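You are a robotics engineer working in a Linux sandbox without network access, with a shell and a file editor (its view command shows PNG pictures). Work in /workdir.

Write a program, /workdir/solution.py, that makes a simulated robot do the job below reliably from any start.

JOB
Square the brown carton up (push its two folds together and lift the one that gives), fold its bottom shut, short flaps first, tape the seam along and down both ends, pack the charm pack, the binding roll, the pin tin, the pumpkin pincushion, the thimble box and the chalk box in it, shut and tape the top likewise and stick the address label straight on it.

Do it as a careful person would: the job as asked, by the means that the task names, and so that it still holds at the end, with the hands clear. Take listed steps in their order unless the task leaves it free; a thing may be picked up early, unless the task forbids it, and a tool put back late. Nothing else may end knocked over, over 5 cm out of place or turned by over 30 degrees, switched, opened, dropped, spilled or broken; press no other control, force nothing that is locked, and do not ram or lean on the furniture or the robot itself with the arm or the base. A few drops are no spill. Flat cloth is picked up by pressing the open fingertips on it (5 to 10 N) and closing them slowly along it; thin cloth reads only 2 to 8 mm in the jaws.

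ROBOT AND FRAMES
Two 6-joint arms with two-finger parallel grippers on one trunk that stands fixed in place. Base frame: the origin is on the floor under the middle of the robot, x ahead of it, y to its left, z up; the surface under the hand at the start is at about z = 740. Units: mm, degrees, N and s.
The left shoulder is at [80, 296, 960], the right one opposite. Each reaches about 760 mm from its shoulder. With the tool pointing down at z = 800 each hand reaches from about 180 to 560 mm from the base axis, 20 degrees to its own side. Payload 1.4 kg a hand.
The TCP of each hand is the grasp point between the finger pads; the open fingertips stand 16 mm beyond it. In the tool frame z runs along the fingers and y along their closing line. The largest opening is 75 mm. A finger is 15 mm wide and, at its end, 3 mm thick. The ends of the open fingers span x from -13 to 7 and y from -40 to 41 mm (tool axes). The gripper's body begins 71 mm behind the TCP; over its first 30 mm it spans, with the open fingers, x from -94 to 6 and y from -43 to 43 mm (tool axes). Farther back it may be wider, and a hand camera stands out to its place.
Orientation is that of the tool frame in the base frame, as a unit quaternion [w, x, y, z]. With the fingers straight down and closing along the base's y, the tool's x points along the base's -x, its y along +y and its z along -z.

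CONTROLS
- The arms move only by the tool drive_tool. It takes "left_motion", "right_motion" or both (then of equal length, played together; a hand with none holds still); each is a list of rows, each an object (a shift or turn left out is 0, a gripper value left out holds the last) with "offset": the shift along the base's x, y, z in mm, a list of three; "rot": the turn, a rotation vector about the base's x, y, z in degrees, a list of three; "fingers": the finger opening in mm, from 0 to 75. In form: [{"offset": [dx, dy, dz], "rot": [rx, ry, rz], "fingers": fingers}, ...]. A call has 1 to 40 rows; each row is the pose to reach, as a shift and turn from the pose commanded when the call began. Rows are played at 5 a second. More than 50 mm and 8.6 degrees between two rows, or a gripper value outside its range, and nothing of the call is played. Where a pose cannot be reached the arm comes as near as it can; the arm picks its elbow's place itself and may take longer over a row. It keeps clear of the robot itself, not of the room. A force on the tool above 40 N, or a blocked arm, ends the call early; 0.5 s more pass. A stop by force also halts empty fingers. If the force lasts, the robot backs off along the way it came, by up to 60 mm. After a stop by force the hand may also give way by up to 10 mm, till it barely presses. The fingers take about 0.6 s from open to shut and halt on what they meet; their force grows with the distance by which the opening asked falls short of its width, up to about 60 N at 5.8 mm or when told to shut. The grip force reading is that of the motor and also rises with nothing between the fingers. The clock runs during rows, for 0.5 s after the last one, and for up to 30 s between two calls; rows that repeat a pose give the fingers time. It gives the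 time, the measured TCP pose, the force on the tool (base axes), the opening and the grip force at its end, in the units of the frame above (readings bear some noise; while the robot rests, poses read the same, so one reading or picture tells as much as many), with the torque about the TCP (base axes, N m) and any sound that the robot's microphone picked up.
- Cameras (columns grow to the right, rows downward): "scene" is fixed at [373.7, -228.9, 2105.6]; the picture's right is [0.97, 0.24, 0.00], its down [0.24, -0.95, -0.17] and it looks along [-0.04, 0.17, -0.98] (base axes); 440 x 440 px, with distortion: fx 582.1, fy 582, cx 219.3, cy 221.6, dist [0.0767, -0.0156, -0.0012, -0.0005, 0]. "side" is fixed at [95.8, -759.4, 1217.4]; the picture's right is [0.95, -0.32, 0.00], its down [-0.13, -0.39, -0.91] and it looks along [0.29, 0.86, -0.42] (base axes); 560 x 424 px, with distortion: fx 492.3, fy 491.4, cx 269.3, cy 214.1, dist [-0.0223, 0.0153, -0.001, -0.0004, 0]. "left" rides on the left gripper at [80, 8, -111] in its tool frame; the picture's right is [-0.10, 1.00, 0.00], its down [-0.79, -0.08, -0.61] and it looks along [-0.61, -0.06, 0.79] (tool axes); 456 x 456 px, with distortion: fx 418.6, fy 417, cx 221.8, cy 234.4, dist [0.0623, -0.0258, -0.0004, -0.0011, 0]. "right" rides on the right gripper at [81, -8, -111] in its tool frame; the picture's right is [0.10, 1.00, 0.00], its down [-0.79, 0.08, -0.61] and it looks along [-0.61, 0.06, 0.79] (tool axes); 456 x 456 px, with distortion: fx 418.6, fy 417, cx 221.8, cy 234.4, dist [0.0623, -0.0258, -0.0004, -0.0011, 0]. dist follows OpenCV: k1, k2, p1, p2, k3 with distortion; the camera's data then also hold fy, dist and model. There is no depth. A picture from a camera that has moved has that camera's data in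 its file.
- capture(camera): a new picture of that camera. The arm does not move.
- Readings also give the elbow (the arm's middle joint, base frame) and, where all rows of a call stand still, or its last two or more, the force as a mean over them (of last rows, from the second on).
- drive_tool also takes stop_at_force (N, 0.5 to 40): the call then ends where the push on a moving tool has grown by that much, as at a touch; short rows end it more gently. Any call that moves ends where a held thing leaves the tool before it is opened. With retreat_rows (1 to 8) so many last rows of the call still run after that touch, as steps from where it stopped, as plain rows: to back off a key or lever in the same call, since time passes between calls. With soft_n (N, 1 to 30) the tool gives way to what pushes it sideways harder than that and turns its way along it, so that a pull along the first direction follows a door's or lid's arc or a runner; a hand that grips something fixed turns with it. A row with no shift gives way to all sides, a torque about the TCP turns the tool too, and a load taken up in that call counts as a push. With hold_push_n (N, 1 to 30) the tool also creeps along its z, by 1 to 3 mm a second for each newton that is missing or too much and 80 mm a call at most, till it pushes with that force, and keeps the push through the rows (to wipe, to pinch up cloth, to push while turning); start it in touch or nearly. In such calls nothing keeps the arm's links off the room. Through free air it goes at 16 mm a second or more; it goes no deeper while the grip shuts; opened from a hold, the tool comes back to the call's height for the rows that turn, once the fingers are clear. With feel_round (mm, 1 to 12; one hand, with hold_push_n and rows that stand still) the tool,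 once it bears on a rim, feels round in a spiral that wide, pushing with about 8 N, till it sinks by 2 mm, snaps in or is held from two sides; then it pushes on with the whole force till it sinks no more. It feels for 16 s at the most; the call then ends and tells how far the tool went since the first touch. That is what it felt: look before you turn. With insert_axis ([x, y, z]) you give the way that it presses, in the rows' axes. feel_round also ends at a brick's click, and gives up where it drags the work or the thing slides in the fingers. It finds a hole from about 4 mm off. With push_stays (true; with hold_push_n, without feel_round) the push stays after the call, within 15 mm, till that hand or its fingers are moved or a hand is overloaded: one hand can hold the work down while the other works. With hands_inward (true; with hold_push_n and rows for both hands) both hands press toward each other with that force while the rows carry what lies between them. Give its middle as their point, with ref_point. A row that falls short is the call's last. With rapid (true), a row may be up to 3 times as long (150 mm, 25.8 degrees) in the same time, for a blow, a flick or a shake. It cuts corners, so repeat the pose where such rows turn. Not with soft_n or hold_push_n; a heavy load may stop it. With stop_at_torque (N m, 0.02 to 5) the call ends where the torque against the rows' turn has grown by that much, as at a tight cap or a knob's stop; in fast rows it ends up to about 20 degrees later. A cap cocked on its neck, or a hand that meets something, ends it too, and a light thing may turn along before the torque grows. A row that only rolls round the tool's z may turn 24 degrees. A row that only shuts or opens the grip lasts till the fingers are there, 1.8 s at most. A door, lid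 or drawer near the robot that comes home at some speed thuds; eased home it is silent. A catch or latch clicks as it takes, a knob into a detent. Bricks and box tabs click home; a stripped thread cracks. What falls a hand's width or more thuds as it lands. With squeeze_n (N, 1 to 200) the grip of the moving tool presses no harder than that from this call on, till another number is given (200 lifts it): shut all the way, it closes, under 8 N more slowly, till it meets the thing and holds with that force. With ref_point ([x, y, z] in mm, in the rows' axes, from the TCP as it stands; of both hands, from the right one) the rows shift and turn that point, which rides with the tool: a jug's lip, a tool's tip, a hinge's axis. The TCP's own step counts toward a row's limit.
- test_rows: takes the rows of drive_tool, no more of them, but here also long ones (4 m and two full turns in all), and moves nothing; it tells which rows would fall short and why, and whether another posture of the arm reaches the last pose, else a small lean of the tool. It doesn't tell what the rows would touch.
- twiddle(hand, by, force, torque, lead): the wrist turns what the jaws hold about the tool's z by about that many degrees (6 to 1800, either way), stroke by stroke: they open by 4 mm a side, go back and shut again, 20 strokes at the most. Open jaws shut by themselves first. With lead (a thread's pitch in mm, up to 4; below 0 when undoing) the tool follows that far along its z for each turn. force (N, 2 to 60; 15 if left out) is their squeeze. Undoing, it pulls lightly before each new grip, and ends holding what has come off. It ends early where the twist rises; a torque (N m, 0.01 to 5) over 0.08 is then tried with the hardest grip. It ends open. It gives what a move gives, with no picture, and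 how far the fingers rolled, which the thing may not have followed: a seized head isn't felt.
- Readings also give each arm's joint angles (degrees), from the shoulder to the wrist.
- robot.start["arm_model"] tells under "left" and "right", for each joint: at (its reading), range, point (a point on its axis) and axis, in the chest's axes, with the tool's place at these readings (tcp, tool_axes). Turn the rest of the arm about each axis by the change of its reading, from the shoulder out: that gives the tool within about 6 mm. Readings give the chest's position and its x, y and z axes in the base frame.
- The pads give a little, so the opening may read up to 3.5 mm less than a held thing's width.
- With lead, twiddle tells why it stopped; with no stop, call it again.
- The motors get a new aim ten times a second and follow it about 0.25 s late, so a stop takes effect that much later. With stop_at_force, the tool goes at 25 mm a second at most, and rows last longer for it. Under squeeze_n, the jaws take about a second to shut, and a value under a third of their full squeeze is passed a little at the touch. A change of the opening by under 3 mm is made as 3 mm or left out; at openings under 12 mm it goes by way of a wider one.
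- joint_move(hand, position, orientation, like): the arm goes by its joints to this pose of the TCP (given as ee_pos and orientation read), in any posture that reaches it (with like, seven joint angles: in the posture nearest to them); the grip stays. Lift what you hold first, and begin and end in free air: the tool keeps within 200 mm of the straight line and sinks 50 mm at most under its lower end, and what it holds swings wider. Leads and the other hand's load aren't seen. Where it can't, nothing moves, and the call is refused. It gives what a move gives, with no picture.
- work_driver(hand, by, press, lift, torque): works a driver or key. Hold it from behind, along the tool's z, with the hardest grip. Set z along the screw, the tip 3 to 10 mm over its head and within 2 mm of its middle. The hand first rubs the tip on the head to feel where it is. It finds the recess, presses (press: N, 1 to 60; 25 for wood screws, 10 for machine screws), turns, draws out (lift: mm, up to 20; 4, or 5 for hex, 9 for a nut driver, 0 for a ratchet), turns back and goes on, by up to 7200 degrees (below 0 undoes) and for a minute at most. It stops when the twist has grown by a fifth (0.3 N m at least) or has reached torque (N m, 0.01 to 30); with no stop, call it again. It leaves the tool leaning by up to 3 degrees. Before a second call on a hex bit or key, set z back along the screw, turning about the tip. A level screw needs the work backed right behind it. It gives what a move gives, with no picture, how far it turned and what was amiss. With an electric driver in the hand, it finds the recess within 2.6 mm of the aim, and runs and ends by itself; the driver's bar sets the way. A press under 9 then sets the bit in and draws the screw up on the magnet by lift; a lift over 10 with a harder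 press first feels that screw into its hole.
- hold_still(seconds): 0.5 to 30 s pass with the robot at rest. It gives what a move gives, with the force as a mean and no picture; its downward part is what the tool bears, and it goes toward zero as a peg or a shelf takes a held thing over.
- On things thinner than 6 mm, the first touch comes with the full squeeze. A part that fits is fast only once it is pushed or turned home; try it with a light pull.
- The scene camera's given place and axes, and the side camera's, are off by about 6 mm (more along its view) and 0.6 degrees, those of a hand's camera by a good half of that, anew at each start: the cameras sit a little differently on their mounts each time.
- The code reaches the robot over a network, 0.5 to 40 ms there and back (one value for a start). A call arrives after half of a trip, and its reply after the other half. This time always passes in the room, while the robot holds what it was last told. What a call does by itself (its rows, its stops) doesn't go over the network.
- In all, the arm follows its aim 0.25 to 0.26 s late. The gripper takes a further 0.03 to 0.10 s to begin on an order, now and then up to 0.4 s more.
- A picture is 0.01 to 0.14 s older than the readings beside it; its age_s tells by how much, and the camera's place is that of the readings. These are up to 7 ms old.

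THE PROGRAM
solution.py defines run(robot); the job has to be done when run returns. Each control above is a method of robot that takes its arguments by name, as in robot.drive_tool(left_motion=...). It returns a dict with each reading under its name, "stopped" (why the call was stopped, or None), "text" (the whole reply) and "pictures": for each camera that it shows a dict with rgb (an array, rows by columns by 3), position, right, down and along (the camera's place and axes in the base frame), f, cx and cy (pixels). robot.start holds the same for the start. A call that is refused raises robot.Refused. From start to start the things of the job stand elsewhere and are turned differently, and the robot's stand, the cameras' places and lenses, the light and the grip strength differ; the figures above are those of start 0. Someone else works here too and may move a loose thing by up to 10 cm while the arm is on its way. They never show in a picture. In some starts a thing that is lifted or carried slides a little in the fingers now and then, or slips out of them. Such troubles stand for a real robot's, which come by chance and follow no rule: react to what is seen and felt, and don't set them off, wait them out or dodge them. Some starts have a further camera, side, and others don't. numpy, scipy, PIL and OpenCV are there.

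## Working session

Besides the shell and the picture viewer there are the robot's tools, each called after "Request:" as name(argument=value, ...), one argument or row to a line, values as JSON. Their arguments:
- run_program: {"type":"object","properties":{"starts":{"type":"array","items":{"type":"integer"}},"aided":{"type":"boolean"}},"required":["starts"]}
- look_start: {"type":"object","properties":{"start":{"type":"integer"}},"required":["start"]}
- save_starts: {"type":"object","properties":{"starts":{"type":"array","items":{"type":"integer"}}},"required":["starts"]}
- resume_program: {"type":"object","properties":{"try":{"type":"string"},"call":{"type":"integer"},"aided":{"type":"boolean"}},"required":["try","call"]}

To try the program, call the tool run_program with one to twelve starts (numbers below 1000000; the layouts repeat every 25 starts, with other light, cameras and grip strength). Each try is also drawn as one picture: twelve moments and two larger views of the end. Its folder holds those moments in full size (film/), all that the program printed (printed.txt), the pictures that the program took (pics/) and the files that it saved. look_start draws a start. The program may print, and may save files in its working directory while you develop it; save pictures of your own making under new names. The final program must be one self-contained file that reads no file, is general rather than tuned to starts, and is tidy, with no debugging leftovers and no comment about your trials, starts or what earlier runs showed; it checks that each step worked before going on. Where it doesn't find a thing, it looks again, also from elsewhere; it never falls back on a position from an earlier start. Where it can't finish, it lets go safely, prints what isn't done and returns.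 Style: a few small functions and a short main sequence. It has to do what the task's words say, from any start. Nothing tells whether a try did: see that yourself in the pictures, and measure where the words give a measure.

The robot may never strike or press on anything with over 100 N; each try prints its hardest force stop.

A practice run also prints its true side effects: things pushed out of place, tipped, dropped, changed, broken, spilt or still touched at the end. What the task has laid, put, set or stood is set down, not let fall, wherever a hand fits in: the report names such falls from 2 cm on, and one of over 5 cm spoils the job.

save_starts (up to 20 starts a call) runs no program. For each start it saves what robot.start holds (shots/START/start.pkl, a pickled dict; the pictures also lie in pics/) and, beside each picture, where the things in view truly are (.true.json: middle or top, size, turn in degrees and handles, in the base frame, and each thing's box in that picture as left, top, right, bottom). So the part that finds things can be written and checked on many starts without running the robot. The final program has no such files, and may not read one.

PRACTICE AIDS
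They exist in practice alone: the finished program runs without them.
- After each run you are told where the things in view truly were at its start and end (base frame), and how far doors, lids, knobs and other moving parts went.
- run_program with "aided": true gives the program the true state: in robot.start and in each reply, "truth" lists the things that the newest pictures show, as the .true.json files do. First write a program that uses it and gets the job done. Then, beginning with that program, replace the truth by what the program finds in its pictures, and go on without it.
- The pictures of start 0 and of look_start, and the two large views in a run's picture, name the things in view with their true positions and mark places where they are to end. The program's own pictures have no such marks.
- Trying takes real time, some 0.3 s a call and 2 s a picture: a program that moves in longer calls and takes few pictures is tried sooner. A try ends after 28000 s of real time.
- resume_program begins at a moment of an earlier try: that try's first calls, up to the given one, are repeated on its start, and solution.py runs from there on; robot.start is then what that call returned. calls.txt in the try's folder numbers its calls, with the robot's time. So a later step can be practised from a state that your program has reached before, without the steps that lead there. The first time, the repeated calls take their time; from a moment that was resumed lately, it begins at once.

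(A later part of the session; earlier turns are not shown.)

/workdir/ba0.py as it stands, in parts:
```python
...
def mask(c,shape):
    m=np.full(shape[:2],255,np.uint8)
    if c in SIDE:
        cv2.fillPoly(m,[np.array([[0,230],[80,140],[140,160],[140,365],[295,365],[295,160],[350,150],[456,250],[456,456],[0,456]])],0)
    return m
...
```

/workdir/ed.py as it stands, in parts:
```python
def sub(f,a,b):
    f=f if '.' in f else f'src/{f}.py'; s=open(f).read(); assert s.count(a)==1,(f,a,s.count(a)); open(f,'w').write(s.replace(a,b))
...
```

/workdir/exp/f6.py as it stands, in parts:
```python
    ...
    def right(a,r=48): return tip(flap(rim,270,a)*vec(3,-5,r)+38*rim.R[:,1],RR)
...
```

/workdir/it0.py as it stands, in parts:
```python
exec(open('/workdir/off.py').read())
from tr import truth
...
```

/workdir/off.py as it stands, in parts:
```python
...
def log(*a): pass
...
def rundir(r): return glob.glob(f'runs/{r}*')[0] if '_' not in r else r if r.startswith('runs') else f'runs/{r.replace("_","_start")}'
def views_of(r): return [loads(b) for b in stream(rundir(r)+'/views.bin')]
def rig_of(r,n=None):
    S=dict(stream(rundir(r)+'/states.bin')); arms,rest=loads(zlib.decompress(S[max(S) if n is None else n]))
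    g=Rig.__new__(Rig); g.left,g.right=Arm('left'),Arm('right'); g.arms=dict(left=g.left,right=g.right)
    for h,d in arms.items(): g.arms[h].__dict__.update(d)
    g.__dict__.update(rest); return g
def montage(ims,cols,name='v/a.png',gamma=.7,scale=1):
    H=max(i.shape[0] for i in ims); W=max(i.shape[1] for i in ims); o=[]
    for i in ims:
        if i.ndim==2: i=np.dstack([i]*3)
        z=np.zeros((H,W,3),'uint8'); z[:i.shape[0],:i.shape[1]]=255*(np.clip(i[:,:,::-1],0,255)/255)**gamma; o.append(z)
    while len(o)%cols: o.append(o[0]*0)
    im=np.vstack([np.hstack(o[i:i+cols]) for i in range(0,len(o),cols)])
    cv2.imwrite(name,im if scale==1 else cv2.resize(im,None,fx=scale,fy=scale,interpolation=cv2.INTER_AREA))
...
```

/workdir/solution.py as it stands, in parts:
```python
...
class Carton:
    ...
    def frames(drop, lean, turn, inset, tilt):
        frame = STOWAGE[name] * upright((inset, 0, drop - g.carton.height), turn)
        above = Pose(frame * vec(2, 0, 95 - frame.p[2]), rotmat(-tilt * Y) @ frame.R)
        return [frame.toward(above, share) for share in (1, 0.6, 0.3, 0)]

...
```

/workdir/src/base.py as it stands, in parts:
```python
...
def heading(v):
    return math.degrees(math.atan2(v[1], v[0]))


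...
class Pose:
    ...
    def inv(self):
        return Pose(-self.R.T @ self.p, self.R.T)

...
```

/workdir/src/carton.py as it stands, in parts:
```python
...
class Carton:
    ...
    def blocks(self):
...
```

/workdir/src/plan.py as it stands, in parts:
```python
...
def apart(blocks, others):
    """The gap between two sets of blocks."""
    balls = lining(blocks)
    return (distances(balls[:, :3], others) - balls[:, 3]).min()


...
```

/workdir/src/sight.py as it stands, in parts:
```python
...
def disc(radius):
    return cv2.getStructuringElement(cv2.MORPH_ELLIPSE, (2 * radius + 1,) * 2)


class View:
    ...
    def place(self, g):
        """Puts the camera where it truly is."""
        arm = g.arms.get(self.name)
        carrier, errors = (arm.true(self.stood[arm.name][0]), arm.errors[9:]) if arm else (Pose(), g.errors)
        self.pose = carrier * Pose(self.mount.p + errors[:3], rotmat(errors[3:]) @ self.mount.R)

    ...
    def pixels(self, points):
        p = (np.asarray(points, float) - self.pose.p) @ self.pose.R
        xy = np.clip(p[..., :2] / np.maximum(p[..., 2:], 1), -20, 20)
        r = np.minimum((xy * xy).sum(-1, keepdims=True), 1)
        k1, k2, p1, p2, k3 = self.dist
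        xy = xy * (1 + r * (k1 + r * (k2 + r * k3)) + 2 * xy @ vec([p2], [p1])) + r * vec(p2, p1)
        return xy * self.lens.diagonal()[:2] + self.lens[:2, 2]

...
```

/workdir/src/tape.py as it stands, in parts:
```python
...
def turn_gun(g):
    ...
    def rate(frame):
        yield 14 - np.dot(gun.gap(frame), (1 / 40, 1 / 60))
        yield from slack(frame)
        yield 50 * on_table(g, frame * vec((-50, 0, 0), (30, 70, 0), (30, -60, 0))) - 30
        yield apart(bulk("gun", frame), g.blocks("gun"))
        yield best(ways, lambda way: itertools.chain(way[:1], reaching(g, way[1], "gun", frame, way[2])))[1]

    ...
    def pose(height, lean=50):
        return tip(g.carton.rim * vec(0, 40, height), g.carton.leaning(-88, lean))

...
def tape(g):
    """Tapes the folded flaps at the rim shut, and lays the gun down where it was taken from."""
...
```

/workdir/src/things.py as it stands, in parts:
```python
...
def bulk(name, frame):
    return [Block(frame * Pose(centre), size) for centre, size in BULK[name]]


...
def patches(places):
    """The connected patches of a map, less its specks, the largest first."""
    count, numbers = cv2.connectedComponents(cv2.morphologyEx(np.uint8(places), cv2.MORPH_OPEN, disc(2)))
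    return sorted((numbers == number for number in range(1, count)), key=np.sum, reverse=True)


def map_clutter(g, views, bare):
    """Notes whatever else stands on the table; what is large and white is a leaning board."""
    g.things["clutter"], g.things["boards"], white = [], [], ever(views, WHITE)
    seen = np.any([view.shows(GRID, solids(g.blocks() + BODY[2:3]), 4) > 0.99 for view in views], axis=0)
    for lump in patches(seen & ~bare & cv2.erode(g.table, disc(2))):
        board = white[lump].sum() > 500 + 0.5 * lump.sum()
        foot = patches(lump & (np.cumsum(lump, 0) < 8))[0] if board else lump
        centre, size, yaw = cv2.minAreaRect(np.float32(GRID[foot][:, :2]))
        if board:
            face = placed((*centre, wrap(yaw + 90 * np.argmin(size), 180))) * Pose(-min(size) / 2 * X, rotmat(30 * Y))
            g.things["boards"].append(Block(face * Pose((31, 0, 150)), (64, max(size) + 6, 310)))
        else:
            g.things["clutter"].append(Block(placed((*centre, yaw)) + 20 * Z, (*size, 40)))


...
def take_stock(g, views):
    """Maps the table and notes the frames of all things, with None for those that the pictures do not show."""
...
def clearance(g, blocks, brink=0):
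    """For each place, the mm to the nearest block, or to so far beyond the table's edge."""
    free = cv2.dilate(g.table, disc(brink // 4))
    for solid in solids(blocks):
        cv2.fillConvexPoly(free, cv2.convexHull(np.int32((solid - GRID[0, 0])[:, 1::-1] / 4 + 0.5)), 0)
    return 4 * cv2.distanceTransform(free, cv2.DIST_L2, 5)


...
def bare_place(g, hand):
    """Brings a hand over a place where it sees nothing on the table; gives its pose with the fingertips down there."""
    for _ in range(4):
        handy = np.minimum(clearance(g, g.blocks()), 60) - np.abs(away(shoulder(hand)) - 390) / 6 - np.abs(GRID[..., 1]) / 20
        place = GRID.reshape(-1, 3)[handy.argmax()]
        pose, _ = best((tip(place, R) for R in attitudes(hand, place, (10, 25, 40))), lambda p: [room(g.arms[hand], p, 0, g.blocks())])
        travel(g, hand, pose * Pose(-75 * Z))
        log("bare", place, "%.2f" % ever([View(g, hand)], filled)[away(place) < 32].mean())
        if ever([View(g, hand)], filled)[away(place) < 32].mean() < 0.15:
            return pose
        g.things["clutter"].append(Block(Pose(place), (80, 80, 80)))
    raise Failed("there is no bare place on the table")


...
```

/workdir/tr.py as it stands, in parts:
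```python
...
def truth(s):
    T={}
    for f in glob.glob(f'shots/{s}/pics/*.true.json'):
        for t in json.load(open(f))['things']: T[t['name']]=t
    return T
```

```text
truly, at the end (base frame, mm): brown carton middle [500.0, -152.0, 792.0], turned -53.0 degrees; address label middle [391.0, -185.0, 845.0], turned -142.0 degrees; red tape gun middle [433.0, -515.0, 769.0], turned 9.0 degrees; brown carton back wall middle [385.0, -239.0, 792.0], turned to 90.1 degrees (shut 90.0, open 0.0); brown carton back top flap middle [414.0, -217.0, 843.0], turned to 90.3 degrees (shut 90.0, open 0.0); swift arm middle [418.0, -693.0, 748.0], turned 0.0 degrees; brown carton right top flap middle [482.0, -248.0, 839.0], turned to 89.9 degrees (shut 90.0, open 0.0); brown carton right wall middle [504.0, -276.0, 792.0], turned to 89.9 degrees (shut 90.0, open 0.0); brown carton left top flap middle [402.0, -142.0, 839.0], turned to 89.9 degrees (shut 90.0, open 0.0); swift arm middle [418.0, -755.0, 748.0], turned 0.0 degrees; brown carton front top flap middle [471.0, -173.0, 843.0], turned to 90.2 degrees (shut 90.0, open 0.0); brown carton left wall middle [381.0, -114.0, 792.0], turned to 89.9 degrees (shut 90.0, open 0.0)
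truly, parts that move: brown carton back wall turns from 90 (shut) to 0 (open) degrees: 178 at the start, 45 to 178 on the way, 90.1 at the end; brown carton back bottom flap turns from 90 (shut) to 0 (open) degrees: 0 at the start, -3.8 to 90.3 on the way, 90 at the end; brown carton right wall turns from 90 (shut) to 0 (open) degrees: 2 at the start, 2 to 135 on the way, 89.9 at the end; brown carton left wall turns from 90 (shut) to 0 (open) degrees: 2 at the start, 2 to 104.1 on the way, 89.9 at the end; brown carton front bottom flap turns from 90 (shut) to 0 (open) degrees: 0 at the start, -0.6 to 90.4 on the way, 90 at the end; brown carton back top flap turns from 90 (shut) to 0 (open) degrees: 0 at the start, -0.8 to 90.4 on the way, 90.3 at the end; brown carton right bottom flap turns from 90 (shut) to 0 (open) degrees: -0 at the start, -0.3 to 131.1 on the way, 89.7 at the end; brown carton left bottom flap turns from 90 (shut) to 0 (open) degrees: 0 at the start, -0.1 to 136.7 on the way, 89.9 at the end
The job is done.

start 163: the program ran to its end; ended at 1986 s after 958 calls; force stops 0; side effects: none; picture: runs/098_start163/film.png
truly, at the start (base frame, mm): brown carton middle [373.0, -27.0, 742.0], turned -72.0 degrees; charm pack middle [331.0, 185.0, 752.0], turned -80.0 degrees; brown carton inside top [331.0, -41.0, 813.0], turned -72.0 degrees; binding roll middle [342.0, 300.0, 759.0], turned -116.0 degrees; pin tin middle [418.0, 162.0, 750.0], turned 145.0 degrees; pumpkin pincushion middle [673.0, 317.0, 756.0], turned -80.0 degrees; thimble box middle [528.0, 108.0, 756.0], turned -7.0 degrees; chalk box middle [534.0, 273.0, 750.0], turned -150.0 degrees; address label middle [631.0, 205.0, 815.0], turned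 -90.0 degrees; brown carton left bottom flap middle [286.0, -24.0, 748.0], turned to 0.0 degrees (shut 90.0, open 0.0); brown carton front bottom flap middle [291.0, -54.0, 742.0], turned to 0.0 degrees (shut 90.0, open 0.0); brown carton left wall middle [364.0, 2.0, 748.0], turned to 2.0 degrees (shut 90.0, open 0.0); brown carton back bottom flap middle [334.0, -187.0, 751.0], turned to 0.0 degrees (shut 90.0, open 0.0); brown carton back wall middle [416.0, -160.0, 751.0], turned to 178.0 degrees (shut 90.0, open 0.0); brown carton right bottom flap middle [347.0, -214.0, 744.0], turned to -0.0 degrees (shut 90.0, open 0.0); brown carton left top flap middle [442.0, 27.0, 748.0], turned to 0.0 degrees (shut 90.0, open 0.0)
truly, at the end (base frame, mm): brown carton middle [475.0, -133.0, 792.0], turned -57.0 degrees; address label middle [365.0, -160.0, 845.0], turned -147.0 degrees; swift arm middle [468.0, -543.0, 748.0], turned 0.0 degrees; brown carton back wall middle [354.0, -211.0, 792.0], turned to 90.2 degrees (shut 90.0, open 0.0); brown carton back top flap middle [384.0, -192.0, 843.0], turned to 90.3 degrees (shut 90.0, open 0.0); red tape gun middle [466.0, -379.0, 769.0], turned 19.0 degrees; swift arm middle [468.0, -605.0, 748.0], turned 0.0 degrees; brown carton right top flap middle [451.0, -227.0, 839.0], turned to 89.9 degrees (shut 90.0, open 0.0); brown carton right wall middle [470.0, -257.0, 792.0], turned to 89.8 degrees (shut 90.0, open 0.0); upper swift foot middle [468.0, -670.0, 750.0], turned 0.0 degrees; brown carton back bottom flap middle [384.0, -192.0, 742.0], turned to 90.0 degrees (shut 90.0, open 0.0); brown carton front top flap middle [445.0, -152.0, 843.0], turned to 90.2 degrees (shut 90.0, open 0.0); brown carton left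 top flap middle [379.0, -116.0, 839.0], turned to 89.9 degrees (shut 90.0, open 0.0)
truly, parts that move: brown carton left bottom flap turns from 90 (shut) to 0 (open) degrees: 0 at the start, -0.7 to 129.1 on the way, 89.8 at the end; brown carton front bottom flap turns from 90 (shut) to 0 (open) degrees: 0 at the start, -1.6 to 90.4 on the way, 90 at the end; brown carton left wall turns from 90 (shut) to 0 (open) degrees: 2 at the start, 2 to 104.3 on the way, 89.8 at the end; brown carton back bottom flap turns from 90 (shut) to 0 (open) degrees: 0 at the start, -0.3 to 90.3 on the way, 90 at the end; brown carton back wall turns from 90 (shut) to 0 (open) degrees: 178 at the start, 45 to 178 on the way, 90.2 at the end; brown carton right bottom flap turns from 90 (shut) to 0 (open) degrees: -0 at the start, -0 to 133.5 on the way, 89.7 at the end; brown carton left top flap turns from 90 (shut) to 0 (open) degrees: 0 at the start, -1.2 to 127.4 on the way, 89.9 at the end; brown carton right wall turns from 90 (shut) to 0 (open) degrees: 2 at the start, 2 to 135 on the way, 89.8 at the end
Trouble: an arm was stopped
The job is done.

start 164: the program ran to its end; ended at 2002 s after 926 calls; force stops 0; side effects: none; picture: runs/098_start164/film.png
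truly, at the start (base frame, mm): brown carton middle [330.0, -141.0, 742.0], turned -72.0 degrees; charm pack middle [303.0, 19.0, 752.0], turned -86.0 degrees; brown carton inside top [288.0, -154.0, 813.0], turned -72.0 degrees; binding roll middle [305.0, 120.0, 759.0], turned 17.0 degrees; pin tin middle [422.0, 15.0, 750.0], turned 6.0 degrees; pumpkin pincushion middle [430.0, 195.0, 756.0], turned 174.0 degrees; thimble box middle [551.0, 173.0, 756.0], turned -132.0 degrees; chalk box middle [397.0, 101.0, 750.0], turned -145.0 degrees; address label middle [502.0, 63.0, 815.0], turned -84.0 degrees; brown carton left wall middle [321.0, -112.0, 748.0], turned to 2.0 degrees (shut 90.0, open 0.0); brown carton left bottom flap middle [242.0, -137.0, 748.0], turned to 0.0 degrees (shut 90.0, open 0.0); brown carton front bottom flap middle [248.0, -167.0, 742.0], turned to 0.0 degrees (shut 90.0, open 0.0); brown carton left top flap middle [399.0, -87.0, 748.0], turned to 0.0 degrees (shut 90.0, open 0.0); brown carton front top flap middle [412.0, -114.0, 742.0], turned to 0.0 degrees (shut 90.0, open 0.0); brown carton back wall middle [372.0, -274.0, 751.0], turned to 178.0 degrees (shut 90.0, open 0.0); brown carton back bottom flap middle [290.0, -300.0, 751.0], turned to 0.0 degrees (shut 90.0, open 0.0)
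truly, at the end (base frame, mm): brown carton middle [498.0, -154.0, 792.0], turned -52.0 degrees; address label middle [389.0, -187.0, 845.0], turned -142.0 degrees; red tape gun middle [433.0, -474.0, 769.0], turned 12.0 degrees; swift arm middle [418.0, -643.0, 748.0], turned 0.0 degrees; brown carton back wall middle [385.0, -242.0, 792.0], turned to 90.1 degrees (shut 90.0, open 0.0); brown carton back top flap middle [413.0, -220.0, 843.0], turned to 90.2 degrees (shut 90.0, open 0.0); brown carton right top flap middle [482.0, -250.0, 839.0], turned to 89.9 degrees (shut 90.0, open 0.0); swift arm middle [418.0, -705.0, 748.0], turned 0.0 degrees; brown carton right wall middle [504.0, -278.0, 792.0], turned to 89.9 degrees (shut 90.0, open 0.0); brown carton back bottom flap middle [413.0, -220.0, 742.0], turned to 90.0 degrees (shut 90.0, open 0.0); brown carton left top flap middle [401.0, -146.0, 839.0], turned to 89.9 degrees (shut 90.0, open 0.0); brown carton front top flap middle [470.0, -176.0, 843.0], turned to 90.2 degrees (shut 90.0, open 0.0); upper swift foot middle [418.0, -770.0, 750.0], turned 0.0 degrees; brown carton left wall middle [379.0, -118.0, 792.0], turned to 89.9 degrees (shut 90.0, open 0.0)
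truly, parts that move: brown carton left wall turns from 90 (shut) to 0 (open) degrees: 2 at the start, 2 to 135 on the way, 89.9 at the end; brown carton left bottom flap turns from 90 (shut) to 0 (open) degrees: 0 at the start, 0 to 130.7 on the way, 89.9 at the end; brown carton front bottom flap turns from 90 (shut) to 0 (open) degrees: 0 at the start, -1.7 to 90.4 on the way, 90 at the end; brown carton left top flap turns from 90 (shut) to 0 (open) degrees: 0 at the start, 0 to 121.6 on the way, 89.9 at the end; brown carton front top flap turns from 90 (shut) to 0 (open) degrees: 0 at the start, -0.2 to 90.3 on the way, 90.2 at the end; brown carton back wall turns from 90 (shut) to 0 (open) degrees: 178 at the start, 45 to 178 on the way, 90.1 at the end; brown carton back bottom flap turns from 90 (shut) to 0 (open) degrees: 0 at the start, -1.3 to 90.3 on the way, 90 at the end; brown carton right bottom flap turns from 90 (shut) to 0 (open) degrees: -0 at the start, -0.2 to 133.3 on the way, 89.7 at the end
The job is done.

start 165: the program ran to its end; ended at 1846 s after 865 calls; force stops 0; side effects: none; picture: runs/098_start165/film.png
truly, at the start (base frame, mm): brown carton middle [438.0, -274.0, 742.0], turned -90.0 degrees; charm pack middle [508.0, 63.0, 752.0], turned -141.0 degrees; brown carton inside top [394.0, -274.0, 813.0], turned -90.0 degrees; binding roll middle [283.0, 97.0, 759.0], turned 121.0 degrees; pin tin middle [386.0, 101.0, 750.0], turned 156.0 degrees; pumpkin pincushion middle [488.0, -57.0, 756.0], turned 151.0 degrees; thimble box middle [653.0, 87.0, 756.0], turned -171.0 degrees; chalk box middle [599.0, -201.0, 750.0], turned 46.0 degrees; address label middle [623.0, -19.0, 815.0], turned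 -87.0 degrees; brown carton left bottom flap middle [356.0, -243.0, 748.0], turned to 0.0 degrees (shut 90.0, open 0.0); brown carton front bottom flap middle [352.0, -273.0, 742.0], turned to 0.0 degrees (shut 90.0, open 0.0); brown carton left wall middle [439.0, -244.0, 748.0], turned to 2.0 degrees (shut 90.0, open 0.0); brown carton back bottom flap middle [351.0, -413.0, 751.0], turned to 0.0 degrees (shut 90.0, open 0.0); brown carton right bottom flap middle [355.0, -444.0, 744.0], turned to -0.0 degrees (shut 90.0, open 0.0); brown carton back wall middle [437.0, -414.0, 751.0], turned to 178.0 degrees (shut 90.0, open 0.0); brown carton left top flap middle [521.0, -245.0, 748.0], turned to 0.0 degrees (shut 90.0, open 0.0)
truly, at the end (base frame, mm): brown carton middle [510.0, -152.0, 792.0], turned -54.0 degrees; address label middle [404.0, -184.0, 845.0], turned -144.0 degrees; brown carton back wall middle [394.0, -237.0, 792.0], turned to 90.2 degrees (shut 90.0, open 0.0); brown carton back top flap middle [422.0, -216.0, 843.0], turned to 90.3 degrees (shut 90.0, open 0.0); red tape gun middle [476.0, -598.0, 769.0], turned 13.0 degrees; brown carton right top flap middle [491.0, -248.0, 839.0], turned to 89.9 degrees (shut 90.0, open 0.0); brown carton right wall middle [512.0, -277.0, 792.0], turned to 89.8 degrees (shut 90.0, open 0.0); brown carton back bottom flap middle [422.0, -216.0, 742.0], turned to 90.0 degrees (shut 90.0, open 0.0); brown carton left top flap middle [413.0, -141.0, 839.0], turned to 89.9 degrees (shut 90.0, open 0.0); brown carton front top flap middle [481.0, -173.0, 843.0], turned to 90.2 degrees (shut 90.0, open 0.0); swift arm middle [468.0, -743.0, 748.0], turned 0.0 degrees; brown carton left wall middle [391.0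, -113.0, 792.0], turned to 89.8 degrees (shut 90.0, open 0.0)
truly, parts that move: brown carton left bottom flap turns from 90 (shut) to 0 (open) degrees: 0 at the start, -0.8 to 132 on the way, 89.7 at the end; brown carton front bottom flap turns from 90 (shut) to 0 (open) degrees: 0 at the start, -2 to 90.4 on the way, 90 at the end; brown carton left wall turns from 90 (shut) to 0 (open) degrees: 2 at the start, 2 to 102.5 on the way, 89.8 at the end; brown carton back bottom flap turns from 90 (shut) to 0 (open) degrees: 0 at the start, -1.1 to 90.3 on the way, 90 at the end; brown carton right bottom flap turns from 90 (shut) to 0 (open) degrees: -0 at the start, -0 to 133.6 on the way, 89.7 at the end; brown carton back wall turns from 90 (shut) to 0 (open) degrees: 178 at the start, 45 to 178 on the way, 90.2 at the end; brown carton left top flap turns from 90 (shut) to 0 (open) degrees: 0 at the start, -1.1 to 123.2 on the way, 89.9 at the end; brown carton right wall turns from 90 (shut) to 0 (open) degrees: 2 at the start, 2 to 135 on the way, 89.8 at the end
The job is done.

start 166: the program ran to its end; ended at 2091 s after 968 calls; force stops 0; side effects: none; picture: runs/098_start166/film.png
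truly, at the start (base frame, mm): brown carton middle [459.0, -154.0, 742.0], turned -90.0 degrees; charm pack middle [385.0, 7.0, 752.0], turned 138.0 degrees; brown carton inside top [414.0, -154.0, 813.0], turned -90.0 degrees; binding roll middle [390.0, 116.0, 759.0], turned 2.0 degrees; pin tin middle [573.0, 122.0, 750.0], turned -143.0 degrees; pumpkin pincushion middle [492.0, 37.0, 756.0], turned -163.0 degrees; thimble box middle [660.0, -177.0, 756.0], turned 9.0 degrees; chalk box middle [614.0, -9.0, 750.0], turned 38.0 degrees; address label middle [736.0, -13.0, 815.0], turned -92.0 degrees; brown carton front bottom flap middle [373.0, -154.0, 742.0], turned to 0.0 degrees (shut 90.0, open 0.0); brown carton left bottom flap middle [377.0, -124.0, 748.0], turned to 0.0 degrees (shut 90.0, open 0.0); brown carton back bottom flap middle [372.0, -294.0, 751.0], turned to 0.0 degrees (shut 90.0, open 0.0); brown carton left wall middle [459.0, -124.0, 748.0], turned to 2.0 degrees (shut 90.0, open 0.0); brown carton right bottom flap middle [376.0, -324.0, 744.0], turned to -0.0 degrees (shut 90.0, open 0.0); brown carton back wall middle [459.0, -294.0, 751.0], turned to 178.0 degrees (shut 90.0, open 0.0); brown carton right wall middle [459.0, -324.0, 744.0], turned to 2.0 degrees (shut 90.0, open 0.0)
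truly, at the end (base frame, mm): brown carton middle [498.0, -136.0, 792.0], turned -51.0 degrees; address label middle [395.0, -178.0, 845.0], turned -141.0 degrees; brown carton back wall middle [387.0, -227.0, 792.0], turned to 90.2 degrees (shut 90.0, open 0.0); brown carton back top flap middle [415.0, -205.0, 843.0], turned to 90.3 degrees (shut 90.0, open 0.0); brown carton right top flap middle [484.0, -233.0, 839.0], turned to 89.9 degrees (shut 90.0, open 0.0); red tape gun middle [519.0, -599.0, 769.0], turned 9.0 degrees; brown carton right wall middle [507.0, -261.0, 792.0], turned to 89.8 degrees (shut 90.0, open 0.0); brown carton left top flap middle [401.0, -131.0, 839.0], turned to 89.9 degrees (shut 90.0, open 0.0); brown carton front top flap middle [471.0, -159.0, 843.0], turned to 90.2 degrees (shut 90.0, open 0.0); brown carton left wall middle [378.0, -103.0, 792.0], turned to 89.8 degrees (shut 90.0, open 0.0)
truly, parts that move: brown carton front bottom flap turns from 90 (shut) to 0 (open) degrees: 0 at the start, -1.4 to 90.4 on the way, 90 at the end; brown carton left bottom flap turns from 90 (shut) to 0 (open) degrees: 0 at the start, -0.5 to 125.7 on the way, 89.8 at the end; brown carton back bottom flap turns from 90 (shut) to 0 (open) degrees: 0 at the start, -2 to 90.3 on the way, 90 at the end; brown carton left wall turns from 90 (shut) to 0 (open) degrees: 2 at the start, 2 to 104.5 on the way, 89.8 at the end; brown carton right bottom flap turns from 90 (shut) to 0 (open) degrees: -0 at the start, -0 to 135.2 on the way, 89.7 at the end; brown carton back wall turns from 90 (shut) to 0 (open) degrees: 178 at the start, 45 to 178 on the way, 90.2 at the end; brown carton right wall turns from 90 (shut) to 0 (open) degrees: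 2 at the start, 2 to 135 on the way, 89.8 at the end; brown carton right top flap turns from 90 (shut) to 0 (open) degrees: -0 at the start, -0 to 124.4 on the way, 89.9 at the end
The job is done.

start 167: the program ran to its end; ended at 1864 s after 873 calls; force stops 0; side effects: none; picture: runs/098_start167/film.png
truly, at the start (base frame, mm): brown carton middle [386.0, -224.0, 742.0], turned -63.0 degrees; charm pack middle [282.0, 85.0, 752.0], turned 153.0 degrees; brown carton inside top [346.0, -244.0, 813.0], turned -63.0 degrees; binding roll middle [403.0, 28.0, 759.0], turned -127.0 degrees; pin tin middle [341.0, -64.0, 750.0], turned 173.0 degrees; pumpkin pincushion middle [585.0, -154.0, 756.0], turned 53.0 degrees; thimble box middle [479.0, 102.0, 756.0], turned 88.0 degrees; chalk box middle [486.0, 4.0, 750.0], turned -109.0 degrees; address label middle [583.0, 55.0, 815.0], turned -97.0 degrees; brown carton left bottom flap middle [299.0, -235.0, 748.0], turned to 0.0 degrees (shut 90.0, open 0.0); brown carton front bottom flap middle [309.0, -263.0, 742.0], turned to 0.0 degrees (shut 90.0, open 0.0); brown carton left wall middle [373.0, -198.0, 748.0], turned to 2.0 degrees (shut 90.0, open 0.0); brown carton back bottom flap middle [372.0, -388.0, 751.0], turned to 0.0 degrees (shut 90.0, open 0.0); brown carton back wall middle [449.0, -349.0, 751.0], turned to 178.0 degrees (shut 90.0, open 0.0); brown carton left top flap middle [446.0, -161.0, 748.0], turned to 0.0 degrees (shut 90.0, open 0.0); brown carton front top flap middle [463.0, -186.0, 742.0], turned to 0.0 degrees (shut 90.0, open 0.0)
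truly, at the end (base frame, mm): brown carton middle [498.0, -158.0, 792.0], turned -53.0 degrees; address label middle [388.0, -191.0, 845.0], turned -143.0 degrees; red tape gun middle [427.0, -600.0, 769.0], turned 1.0 degrees; brown carton back wall middle [384.0, -245.0, 792.0], turned to 90.1 degrees (shut 90.0, open 0.0); brown carton back top flap middle [412.0, -223.0, 843.0], turned to 90.2 degrees (shut 90.0, open 0.0); brown carton right top flap middle [481.0, -254.0, 839.0], turned to 89.9 degrees (shut 90.0, open 0.0); brown carton right wall middle [502.0, -282.0, 792.0], turned to 89.9 degrees (shut 90.0, open 0.0); swift arm middle [418.0, -743.0, 748.0], turned 0.0 degrees; brown carton back bottom flap middle [412.0, -223.0, 742.0], turned to 90.0 degrees (shut 90.0, open 0.0); brown carton left top flap middle [401.0, -149.0, 839.0], turned to 89.9 degrees (shut 90.0, open 0.0); brown carton front top flap middle [470.0, -179.0, 843.0], turned to 90.2 degrees (shut 90.0, open 0.0); brown carton left wall middle [379.0, -120.0, 792.0], turned to 89.9 degrees (shut 90.0, open 0.0); swift arm middle [418.0, -805.0, 748.0], turned 0.0 degrees
truly, parts that move: brown carton left bottom flap turns from 90 (shut) to 0 (open) degrees: 0 at the start, 0 to 124.9 on the way, 89.8 at the end; brown carton front bottom flap turns from 90 (shut) to 0 (open) degrees: 0 at the start, -1.7 to 90.4 on the way, 90 at the end; brown carton left wall turns from 90 (shut) to 0 (open) degrees: 2 at the start, 2 to 100.1 on the way, 89.9 at the end; brown carton back bottom flap turns from 90 (shut) to 0 (open) degrees: 0 at the start, -0.7 to 90.3 on the way, 90 at the end; brown carton back wall turns from 90 (shut) to 0 (open) degrees: 178 at the start, 45 to 178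 on the way, 90.1 at the end; brown carton left top flap turns from 90 (shut) to 0 (open) degrees: 0 at the start, -0.5 to 123.8 on the way, 89.9 at the end; brown carton front top flap turns from 90 (shut) to 0 (open) degrees: 0 at the start, -0.3 to 90.3 on the way, 90.2 at the end; brown carton right bottom flap turns from 90 (shut) to 0 (open) degrees: -0 at the start, -0.1 to 130.8 on the way, 89.7 at the end
The job is done.
```

```bash
cd /workdir && ./sm && grep -h "^bare" runs/098_*/log.txt | awk '{printf "%s ", $NF}'
```

```text
== 098_start149/ 00:00 940 1968.9 s The job is done.
  512 pack pumpkin #522: an arm was stopped
== 098_start154/ 00:00 914 1986.1 s The job is done.
  172 stand_up  #178: an arm was stopped
== 098_start157/ 00:00 1082 2261.3 s The job is done.
== 098_start158/ 00:00 1073 2256.6 s The job is done.
  325 tape  #413: the tape does not hold
== 098_start159/ 00:00 895 1901.6 s The job is done.
  424 pack binding #450: an arm was stopped
== 098_start161/ 00:00 967 2064.0 s The job is done.
== 098_start162/ 00:00 892 1931.5 s The job is done.
== 098_start163/ 00:00 958 1985.7 s The job is done.
  430 pack charm #440: an arm was stopped
== 098_start164/ 00:00 926 2002.4 s The job is done.
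== 098_start165/ 00:00 865 1845.7 s The job is done.
== 098_start166/ 00:00 968 2090.6 s The job is done.
== 098_start167/ 00:00 873 1863.6 s The job is done.
0.00 0.00 0.00 0.00 0.19 0.00 0.00 0.00 0.00 0.00 0.00 0.00 0.00 0.00 0.00 0.00 0.00 0.00 0.00 0.00 0.00 0.00 0.00 0.00 0.00 
```

```bash
cd /workdir && for s in 149 154 159 163; do grep -B4 -A3 "^TROUBLE" runs/098_start$s/log.txt | cut -c1-330; echo; done; sed -n '/STEP 325/,/STEP 4[0-9][0-9] tape/p' runs/098_start158/log.txt | sed 's/\. / /g; s/\.\]/]/g' | cut -c1-170
```

```text
stow pumpk 6 -6 0 3 0 4.4
pumpkin pincushion [361.2 138.2 0. ] 0.76 0.56
#520 took pumpkin pincushion carton[493 -155 792] y-55 t90
 #522 drive_tool stopped in row 9 (right hand): the held thing left the tool; the commanded pose is now the measured one ['heard: thud', 'stopped in row 9 (right hand): the held thing left the tool; the commanded pose is now the measured one']
TROUBLE an arm was stopped 
#536 track [431. -199. 793.] yaw 35 err [-3.2 -3.5 1. ] 0.1 skew -1 flaps [0. 0. 0. 0.] ['0.59'] 
STEP 536 pack pumpkin pincushion
stow pumpk 6 -6 0 3 0 4.4

STEP 172 stand_up
stand r 40 0 -1 14.8
#176 gripped carton[468 -100 805] y-85 t34 BB=-4 BW=90 LW=90 RW=90
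 #178 drive_tool None ["right hand out of reach, approached as far as the arm can: row 1 (row 1: the arm can't take that pose from this posture; short by 0.0 mm and 3.0 degrees)"]
TROUBLE an arm was stopped 
#192 track [473. -170. 861.] yaw 33 err [-4.8 -0.4 0. ] -1.1 skew -0 flaps [0. 0. 0. 0.] ['0.54', '0.07'] carton[417 -209 861] y-56 t90 LW=89 RW=89
STEP 192 stand_up
STEP 192 fold_short_flap 1

#433 took binding roll carton[499 -162 792] y-56 t90
binding roll [338.5 -36.3 0. ] 0.71 0.24
#448 took binding roll 
 #450 drive_tool stopped in row 9 (right hand): the held thing left the tool; the commanded pose is now the measured one ['heard: thud', 'stopped in row 9 (right hand): the held thing left the tool; the commanded pose is now the measured one']
TROUBLE an arm was stopped 
#464 track [429. -200. 793.] yaw 34 err [-10.3 2.9 1. ] -0.3 skew -0 flaps [0. 0. 0. 0.] ['0.56'] 
STEP 464 pack binding roll
stow bindi 10 -9 0 0 15 2.9

charm pack [333.2 183.4 10.4] 0.69 0.62
shift charm l [316. -12.] 12.0
#439 took charm pack 
 #440 drive_tool stopped in row 7 (left hand): the held thing left the tool; the commanded pose is now the measured one ['stopped in row 7 (left hand): the held thing left the tool; the commanded pose is now the measured one']
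TROUBLE an arm was stopped 
#454 track [424. -177. 793.] yaw 34 err [3.3 1.4 1. ] 0.3 skew 1 flaps [0. 0. 0. 0.] ['0.47'] 
STEP 454 pack charm pack
stow charm 18 0 0 -2 0 0.8

STEP 325 tape
gun [384.3 -552.1 25.3] 0.32 0.28
#334 took gun 
#339 track [443 -201 861] yaw 30 err [-6.8 1.3 0 ] -0.4 skew -1 flaps [48 72 45 72] ['0.62'] 
#342 seam 1 
#347 seam 6 
#350 seam 8 
#357 seam 13 
#362 seam held carton[387 -238 861] y-60 t90 BB=90 FB=90 LB=90 RB=90
roll (-122, -42, 42) [0 -3 -2] [-0 -2 -4]
roll (-116, -11, 42) [-1 2 -4] [1 -9 -5]
#366 wall carton[387 -237 861] y-60 t90
roll (-90, 17, 5) [4 -5 3] [-1 1 -5]
roll (-90, 17, 5) [-1 2 -1] [1 -1 -4]
roll (-58, 13, 5) [-2 9 -1] [1 -3 5]
#370 mid 
 #375 drive_tool None ['heard: rip, rip']
 #376 drive_tool None ['heard: rip']
roll (50, 14, -54) [-4 -6 -4] [0 -1 3]
roll (50, 14, -54) [-4 -4 -4] [-2 -0 2]
roll (50, 14, -54) [-3 -4 -4] [-2 -1 2]
roll (50, 14, -54) [-2 -3 -4] [-2 -1 1]
aside [-3.1 -7.7 -5.6] 3.7
 #385 drive_tool None ['heard: rip']
roll (92, 14, -54) [-2 -5 -4] [-1 -1 3]
roll (92, 14, -54) [-2 -3 -5] [-1 -0 2]
#387 end carton[388 -236 861] y-61 t90
roll (122, 10, -54) [2 -3 2] [-1 -2 -4]
roll (123, -10, -54) [3 -1 6] [0 -1 -3]
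roll (123, -10, -54) [1 1 0] [0 -1 -4]
roll (115, -43, -54) [-8 -16 6] [-1 6 -3]
roll (115, -43, -54) [-3 -15 -2] [-3 5 -3]
#393 down carton[413 -250 861] y-50 t90
 #394 drive_tool None ['heard: snap, rip']
roll (140, -44, -45) [3 -1 2] [-1 -2 -4]
#396 taped [False, False, True, False] 
 #401 drive_tool None ['heard: snap']
#413 track [464 -197 861] yaw 39 err [-8.2 2.5 0 ] -0.1 skew -1 flaps [90 90 90 90] ['0.61', '0.48'] carton[416 -245 861] y-51 t90
TROUBLE the tape does not hold 
#430 track [465 -198 861] yaw 39 err [-7.6 1.7 0 ] -0.3 skew 0 flaps [90 90 90 90] ['0.63'] 
STEP 430 tape
```

```bash
cd /workdir && cat off.py | cut -c1-260; cat > /tmp/a.py <<'E'
exec(open('/workdir/off.py').read())
for s in (149,154,157,158,159,161,162,163,164,165,166,167):
    r='098_%d'%s; L=open(rundir(r)+'/log.txt').read().split('\n')
    T=[(v.n,v.truth['red tape gun']) for v in views_of(r) if 'red tape gun' in v.truth]
    step=''; o=[]
    for i,l in enumerate(L):
        if l.startswith('STEP'): step=l.split()[2]
        if 'took gun' in l and step=='tape':
            n=int(l.split()[0][1:]); g=rig_of(r,n); t=[t for k,t in T if k<=n][-1]; f=g.frames['gun']
            c=f.inv()*np.array(t['centre']); rate=[x for x in L[:i] if x.startswith('gun')][-1].split(']')[1]
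            wall=[x for x in L[i:] if x.startswith('roll (-116')][0]; tp=[x for x in L[i:] if 'taped' in x][0]
            print(s,n,np.round(c,1),'%.1f'%(t['yaw']-heading(f.R[:,0])),'t%d'%t['tilt'],'w%.1f'%g.right.width,rate,wall[19:].replace('. ',' ').replace('.]',']'),re.sub('[^TF]','',tp.split('[')[1].split(']')[0]))
E
python3 /tmp/a.py
```

```text
# offline access to the sources and to recorded views
import os,glob,sys
os.chdir('/workdir')
exec(''.join(open(f'src/{n}.py').read() for n in 'base plan sight things carton tape goods main dev'.split() if os.path.exists(f'src/{n}.py')))
def log(*a): pass
def stream(f):
    f=open(f,'rb')
    try:
        while 1: yield pickle.load(f)
    except (EOFError,pickle.UnpicklingError): pass
def rundir(r): return glob.glob(f'runs/{r}*')[0] if '_' not in r else r if r.startswith('runs') else f'runs/{r.replace("_","_start")}'
def views_of(r): return [loads(b) for b in stream(rundir(r)+'/views.bin')]
def rig_of(r,n=None):
    S=dict(stream(rundir(r)+'/states.bin')); arms,rest=loads(zlib.decompress(S[max(S) if n is None else n]))
    g=Rig.__new__(Rig); g.left,g.right=Arm('left'),Arm('right'); g.arms=dict(left=g.left,right=g.right)
    for h,d in arms.items(): g.arms[h].__dict__.update(d)
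    g.__dict__.update(rest); return g
def montage(ims,cols,name='v/a.png',gamma=.7,scale=1):
    H=max(i.shape[0] for i in ims); W=max(i.shape[1] for i in ims); o=[]
    for i in ims:
        if i.ndim==2: i=np.dstack([i]*3)
        z=np.zeros((H,W,3),'uint8'); z[:i.shape[0],:i.shape[1]]=255*(np.clip(i[:,:,::-1],0,255)/255)**gamma; o.append(z)
    while len(o)%cols: o.append(o[0]*0)
    im=np.vstack([np.hstack(o[i:i+cols]) for i in range(0,len(o),cols)])
    cv2.imwrite(name,im if scale==1 else cv2.resize(im,None,fx=scale,fy=scale,interpolation=cv2.INTER_AREA))
def pane_pics(views,tone,solids,hidden=(),size=200,n=4):
    P=sorted([Pane(v,tone,solids,hidden,30,.6) for v in views],key=lambda p:-p.sides(solids)[1,1]/max(p.zoom,1))[:n]; o=[]
    for p in P:
        h,w=p.tones.shape; H=p.low+np.round(vec(w,h)/p.zoom).astype(int)
        a=cv2.resize(p.view.rgb[p.low[1]:H[1],p.low[0]:H[0]],(w,h)); b=np.dstack([np.uint8(127+100*p.tones)]*3); f=size/max(h,w)
        c=cv2.resize(p.cover(solids),None,fx=f,fy=f); e=c>cv2.erode(c,disc(1))
        for i in(a,b): i=cv2.resize(i,None,fx=f,fy=f,interpolation=cv2.INTER_AREA); i[e]=(255,255,0) ; o.append(i)
    return o
def overlay(v,blocks,size=300,pad=30):
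    P=v.pixels(np.concatenate(solids(blocks))); lo=np.clip(P.min(0)-pad*np.ptp(P,axis=0).max()/200,0,None).astype(int); hi=(P.max(0)+pad*np.ptp(P,axis=0).max()/200).astype(int)
    a=v.rgb[lo[1]:hi[1],lo[0]:hi[0]]; f=size/max(a.shape[:2]); a=cv2.resize(a,None,fx=f,fy=f)
    for b in blocks:
        Q=np.int32(((v.pixels(b.corners)-lo+.5)*f-.5)*16); cv2.polylines(a,[cv2.convexHull(Q)],1,(255,255,0),1,cv2.LINE_AA,4)
    return a
149 289 [ 2.  -3.6 29. ] -0.7 t0 w21.9  0.29 0.52 ) [-4 6 -4] [-1 -5 -6] TTTT
149 768 [ 2.9 -3.1 29. ] -0.6 t0 w21.9  0.51 0.41 ) [-2 2 -5] [0 -6 -6] TTTT
154 323 [ 3.8 -2.3 29. ] 0.6 t0 w21.8  0.61 0.47 ) [-1 1 -4] [0 -9 -6] TTTT
154 749 [ 3.3 -2.1 29. ] 0.6 t0 w21.8  0.60 0.48 ) [0 -2 -4] [-1 -5 -5] TTTT
157 464 [ 3.7 -4.3 29. ] 1.6 t0 w21.8  0.29 0.60 ) [-4 6 -3] [1 -7 -6] TTTT
157 914 [ 4.  -3.7 29. ] 0.9 t0 w21.8  0.28 0.63 ) [-2 4 -1] [1 -6 -4] TTTT
158 334 [ 5.3 -4.6 39. ] -0.3 t13 w21.3  0.32 0.28 ) [-1 2 -4] [1 -9 -5] FFTF
158 439 [ 5.4 -4.7 39. ] -0.8 t13 w21.6  0.31 0.23 ) [-1 3 -6] [-0 -6 -5] TTTT
158 901 [ 5. -5. 38.] -0.2 t12 w21.6  0.32 0.28 ) [1 -1 -5] [0 -6 -6] TTTT
159 292 [  4.6 -10.5  29. ] -0.5 t0 w21.6  0.45 0.38 ) [-3 4 -4] [-2 -2 -5] TTTT
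159 721 [ 4.5 -9.9 30. ] -0.9 t1 w21.6  0.46 0.34 ) [-3 2 -5] [-2 -4 -4] TTTT
161 375 [ 9.6 -2.8 29. ] -0.8 t0 w21.8  0.43 0.39 ) [-2 1 -5] [1 -8 -5] TTTT
161 802 [10.7 -2.8 29. ] -0.6 t0 w21.8  0.43 0.39 ) [-1 -1 -7] [1 -8 -7] TTTT
162 308 [-0.8  0.7 29. ] 0.2 t0 w21.8  0.54 0.47 ) [-0 -4 -6] [-0 -6 -6] TTTT
162 724 [-1.3  0.5 29. ] -0.4 t0 w21.8  0.54 0.47 ) [-1 -3 -5] [0 -7 -6] TTTT
163 318 [-5.2  2.3 29. ] -0.1 t0 w21.8  0.41 0.43 ) [-2 -0 -4] [0 -6 -4] TTTT
163 791 [-4.4  2.6 29. ] -0.3 t0 w21.8  0.40 0.43 ) [-1 -2 -5] [0 -6 -6] TTTT
164 341 [-0.7  0.5 29. ] -0.3 t0 w21.9  0.50 0.47 ) [-1 5 -2] [-1 -6 -5] TTTT
164 758 [-0.4  0.3 29. ] -0.3 t0 w21.9  0.51 0.46 ) [-0 3 -4] [0 -5 -6] TTTT
165 307 [11.3 -2.5 29. ] 0.3 t0 w21.9  0.53 0.32 ) [-1 -1 -7] [0 -6 -6] TTTT
165 716 [12.3 -1.  29. ] 0.3 t0 w21.9  0.53 0.32 ) [-0 -2 -7] [2 -9 -6] TTTT
166 350 [ 2.8 -1.7 29. ] 0.1 t0 w21.9  0.40 0.41 ) [-3 3 -3] [2 -10 -6] TTTT
166 803 [ 4.1 -1.9 29. ] 0.8 t0 w21.9  0.38 0.37 ) [-2 0 -6] [1 -8 -5] TTTT
167 317 [ 1.2 -4.1 29. ] -0.0 t0 w21.8  0.50 0.40 ) [-2 1 -3] [1 -6 -5] TTTT
167 708 [ 1.3 -4.5 29. ] -0.0 t0 w21.8  0.49 0.39 ) [-2 -3 -6] [1 -8 -6] TTTT
```

```bash
cd /workdir && cat > /tmp/a.py <<'E'
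exec(open('/workdir/off.py').read())
ims=[]
for s,n in ((158,30),(158,334),(149,30),(149,289),(157,30),(157,464)):
    r='098_%d'%s; V=views_of(r); g=rig_of(r,max(n,120) if n>30 else 80)
    v=[v for v in V if v.name=='scene' and v.n<=n][-1]; v.place(g)
    B=g.things['clutter']+g.things.get('gun',bulk('gun',g.frames['gun']))
    a=cv2.resize(v.rgb,None,fx=3,fy=3,interpolation=cv2.INTER_CUBIC)
    for b in B:
        Q=np.int32(((v.pixels(b.corners)+.5)*3-.5)*16); cv2.polylines(a,[cv2.convexHull(Q)],1,(255,255,0),1,cv2.LINE_AA,4)
    c=(v.pixels(g.frames['gun'].p+(0,-90,0))*3).astype(int); ims.append(a[max(0,c[1]-230):c[1]+230,max(0,c[0]-230):c[0]+230])
    if n==30: print(s,[(np.round(b.pose.p[:2]),np.round(b.half*2)) for b in g.things['clutter']])
montage(ims,2)
E
python3 /tmp/a.py; grep -h "^rest\|shift gun" runs/098_start1{58,49,57}/log.txt
```

```text
158 [(array([ 760., -708.]), array([235., 117.,  40.])), (array([ 512., -662.]), array([280.,  44.,  40.])), (array([ 514., -600.]), array([ 40., 284.,  40.])), (array([ 512., -734.]), array([ 60., 240.,  40.])), (array([ 524., -830.]), array([84., 32., 40.])), (array([957., 200.]), array([55., 34., 40.])), (array([ 494., -450.]), array([20., 36., 40.])), (array([ 990., -290.]), array([20., 12., 40.])), (array([924., 168.]), array([18., 14., 40.]))]
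149 [(array([ 466., -626.]), array([285.,  60.,  40.])), (array([ 466., -556.]), array([ 40., 284.,  40.])), (array([ 476., -706.]), array([224.,  84.,  40.])), (array([ 478., -824.]), array([152.,  36.,  40.])), (array([898., 118.]), array([108.,  36.,  40.])), (array([ 432., -400.]), array([18., 14., 40.]))]
157 [(array([ 673., -746.]), array([257., 248.,  40.])), (array([ 424., -643.]), array([215., 305.,  40.])), (array([808.,  26.]), array([28., 85., 40.])), (array([801., 111.]), array([35., 73., 40.]))]
rest [-160. -100.] 32.0 -0.1
shift gun r [377. -549.] -0.1
shift gun r [377. -549.] 3.0
shift gun r [538. -447.] 3.0
shift gun r [538. -447.] 3.0
rest [80. 20.] 64.0 9.6
shift gun r [545. -374.] 9.8
shift gun r [545. -374.] 10.6
shift gun r [466. -392.] 3.9
shift gun r [466. -392.] 6.3
rest [-40. -40.] 32.0 12.3
shift gun r [329. -403.] 12.0
shift gun r [329. -403.] 12.0
shift gun r [369. -361.] 12.0
shift gun r [369. -361.] 12.0
```

View /workdir/v/a.png

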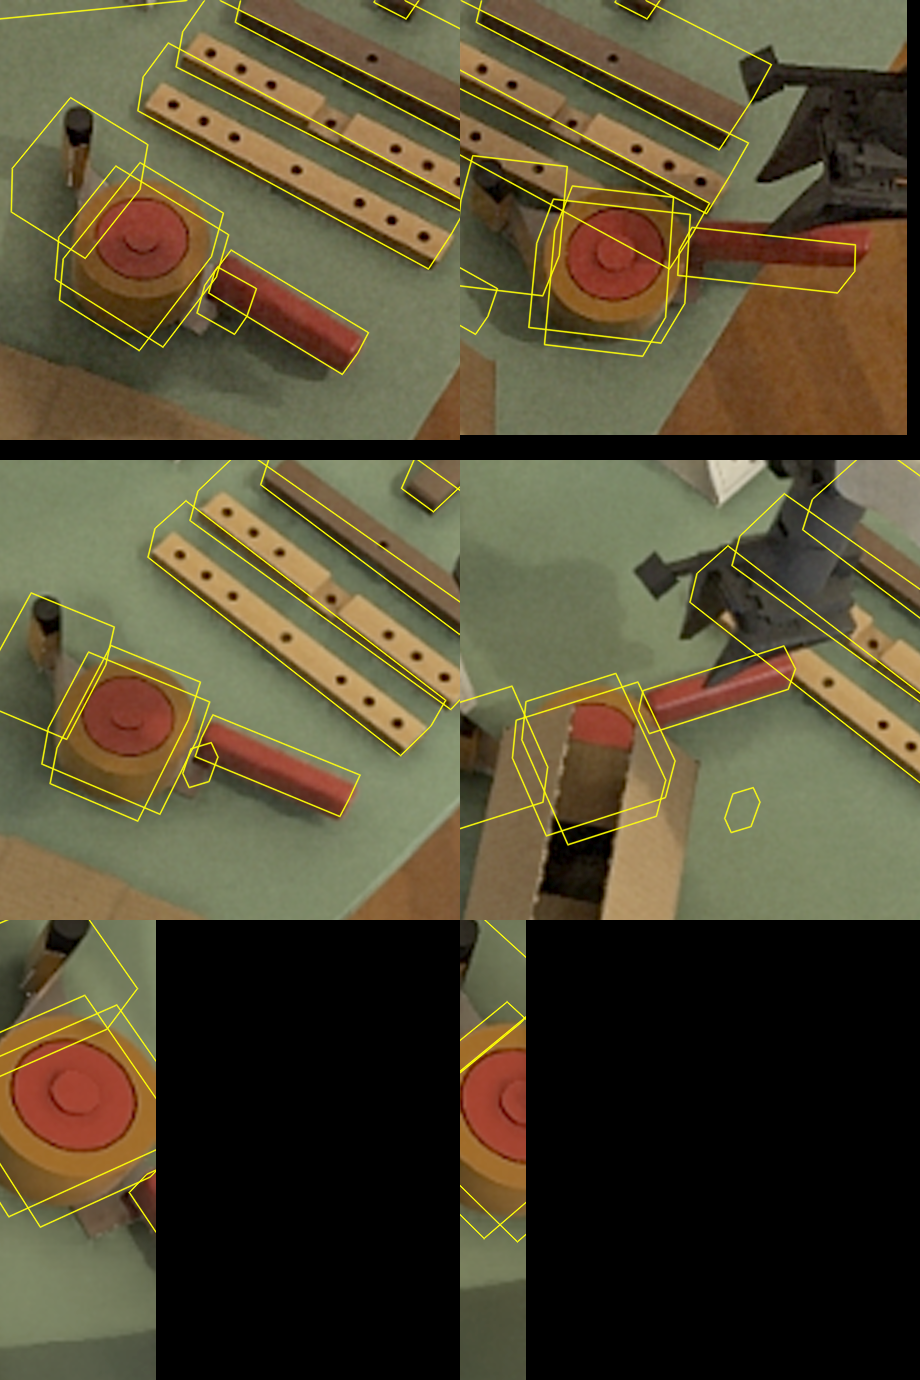

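```bash
cd /workdir && cat > /tmp/e.py <<'E'
from ed import *
T='src/things.py'; C='src/carton.py'; G='src/goods.py'; P='src/tape.py'; M='src/main.py'
sub(T,'patches(seen & ~bare & cv2.erode(g.table, disc(2)))','patches(seen & ~bare & (clearance(g, g.blocks()) > 10))')
sub(T,'.mean() < 0.15:','.mean() < 0.06:')
sub(P,'yield apart(bulk("gun", frame), g.blocks("gun"))','yield apart(bulk("gun", frame), g.blocks("gun")) - 8')
E
python3 /tmp/e.py && ./mk && cat > /tmp/a.py <<'E'
exec(open('/workdir/off.py').read())
for s in (149,154,158,159,163,166):
    r='098_%d'%s; V=views_of(r)[:17]; g=rig_of(r,95)
    old=[(np.round(b.pose.p[:2]).astype(int).tolist(),np.round(b.half[:2]*2).astype(int).tolist()) for b in g.things['clutter'] if b.pose.p[0]<700 and b.pose.p[1]>-700]
    for v in V: v.place(g); v.mask(g)
    take_stock(g,V)
    print(s,old,'\n   ',[(np.round(b.pose.p[:2]).astype(int).tolist(),np.round(b.half[:2]*2).astype(int).tolist()) for b in g.things['clutter'] if b.pose.p[0]<700 and b.pose.p[1]>-700],len(g.things['boards']))
E
python3 /tmp/a.py; timeout 400 python3 -u dry.py 'steps(g,1,3,tries=False)' 8 24 13 16 17 15 v 2>&1 | sed -E 's/(track|stow|still|drag|flank|stand|aside|label|pinch)[^;]*; //g' | grep -o "^[0-9]* \|rest.*"  | cut -c1-200
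```

```text
149 [([466, -626], [285, 60]), ([466, -556], [40, 284]), ([432, -400], [18, 14])] 
    [([466, -626], [285, 60]), ([466, -556], [40, 284])] 2
154 [] 
    [] 1
158 [([512, -662], [280, 44]), ([514, -600], [40, 284]), ([494, -450], [20, 36])] 
    [([512, -662], [280, 44]), ([514, -600], [40, 284])] 1
159 [([506, -698], [100, 36]), ([638, -570], [16, 23])] 
    [([506, -698], [100, 36]), ([638, -570], [16, 23])] 1
163 [([440, -380], [18, 14])] 
    [] 2
166 [] 
    [] 1
8 
rest [-40 40] 48 12; shift gun r [507 -414] 12 
24 
rest [-140 -40] 32 10; shift gun r [340 -442] 12 
13 
rest [-120 -40] 32 11; shift gun r [344 -428] 12 
16 
rest [-60 -20] 32 12; shift gun r [468 -580] 12 
17 
rest [0 0] 32 14; shift gun r [418 -584] 12 
15 
```

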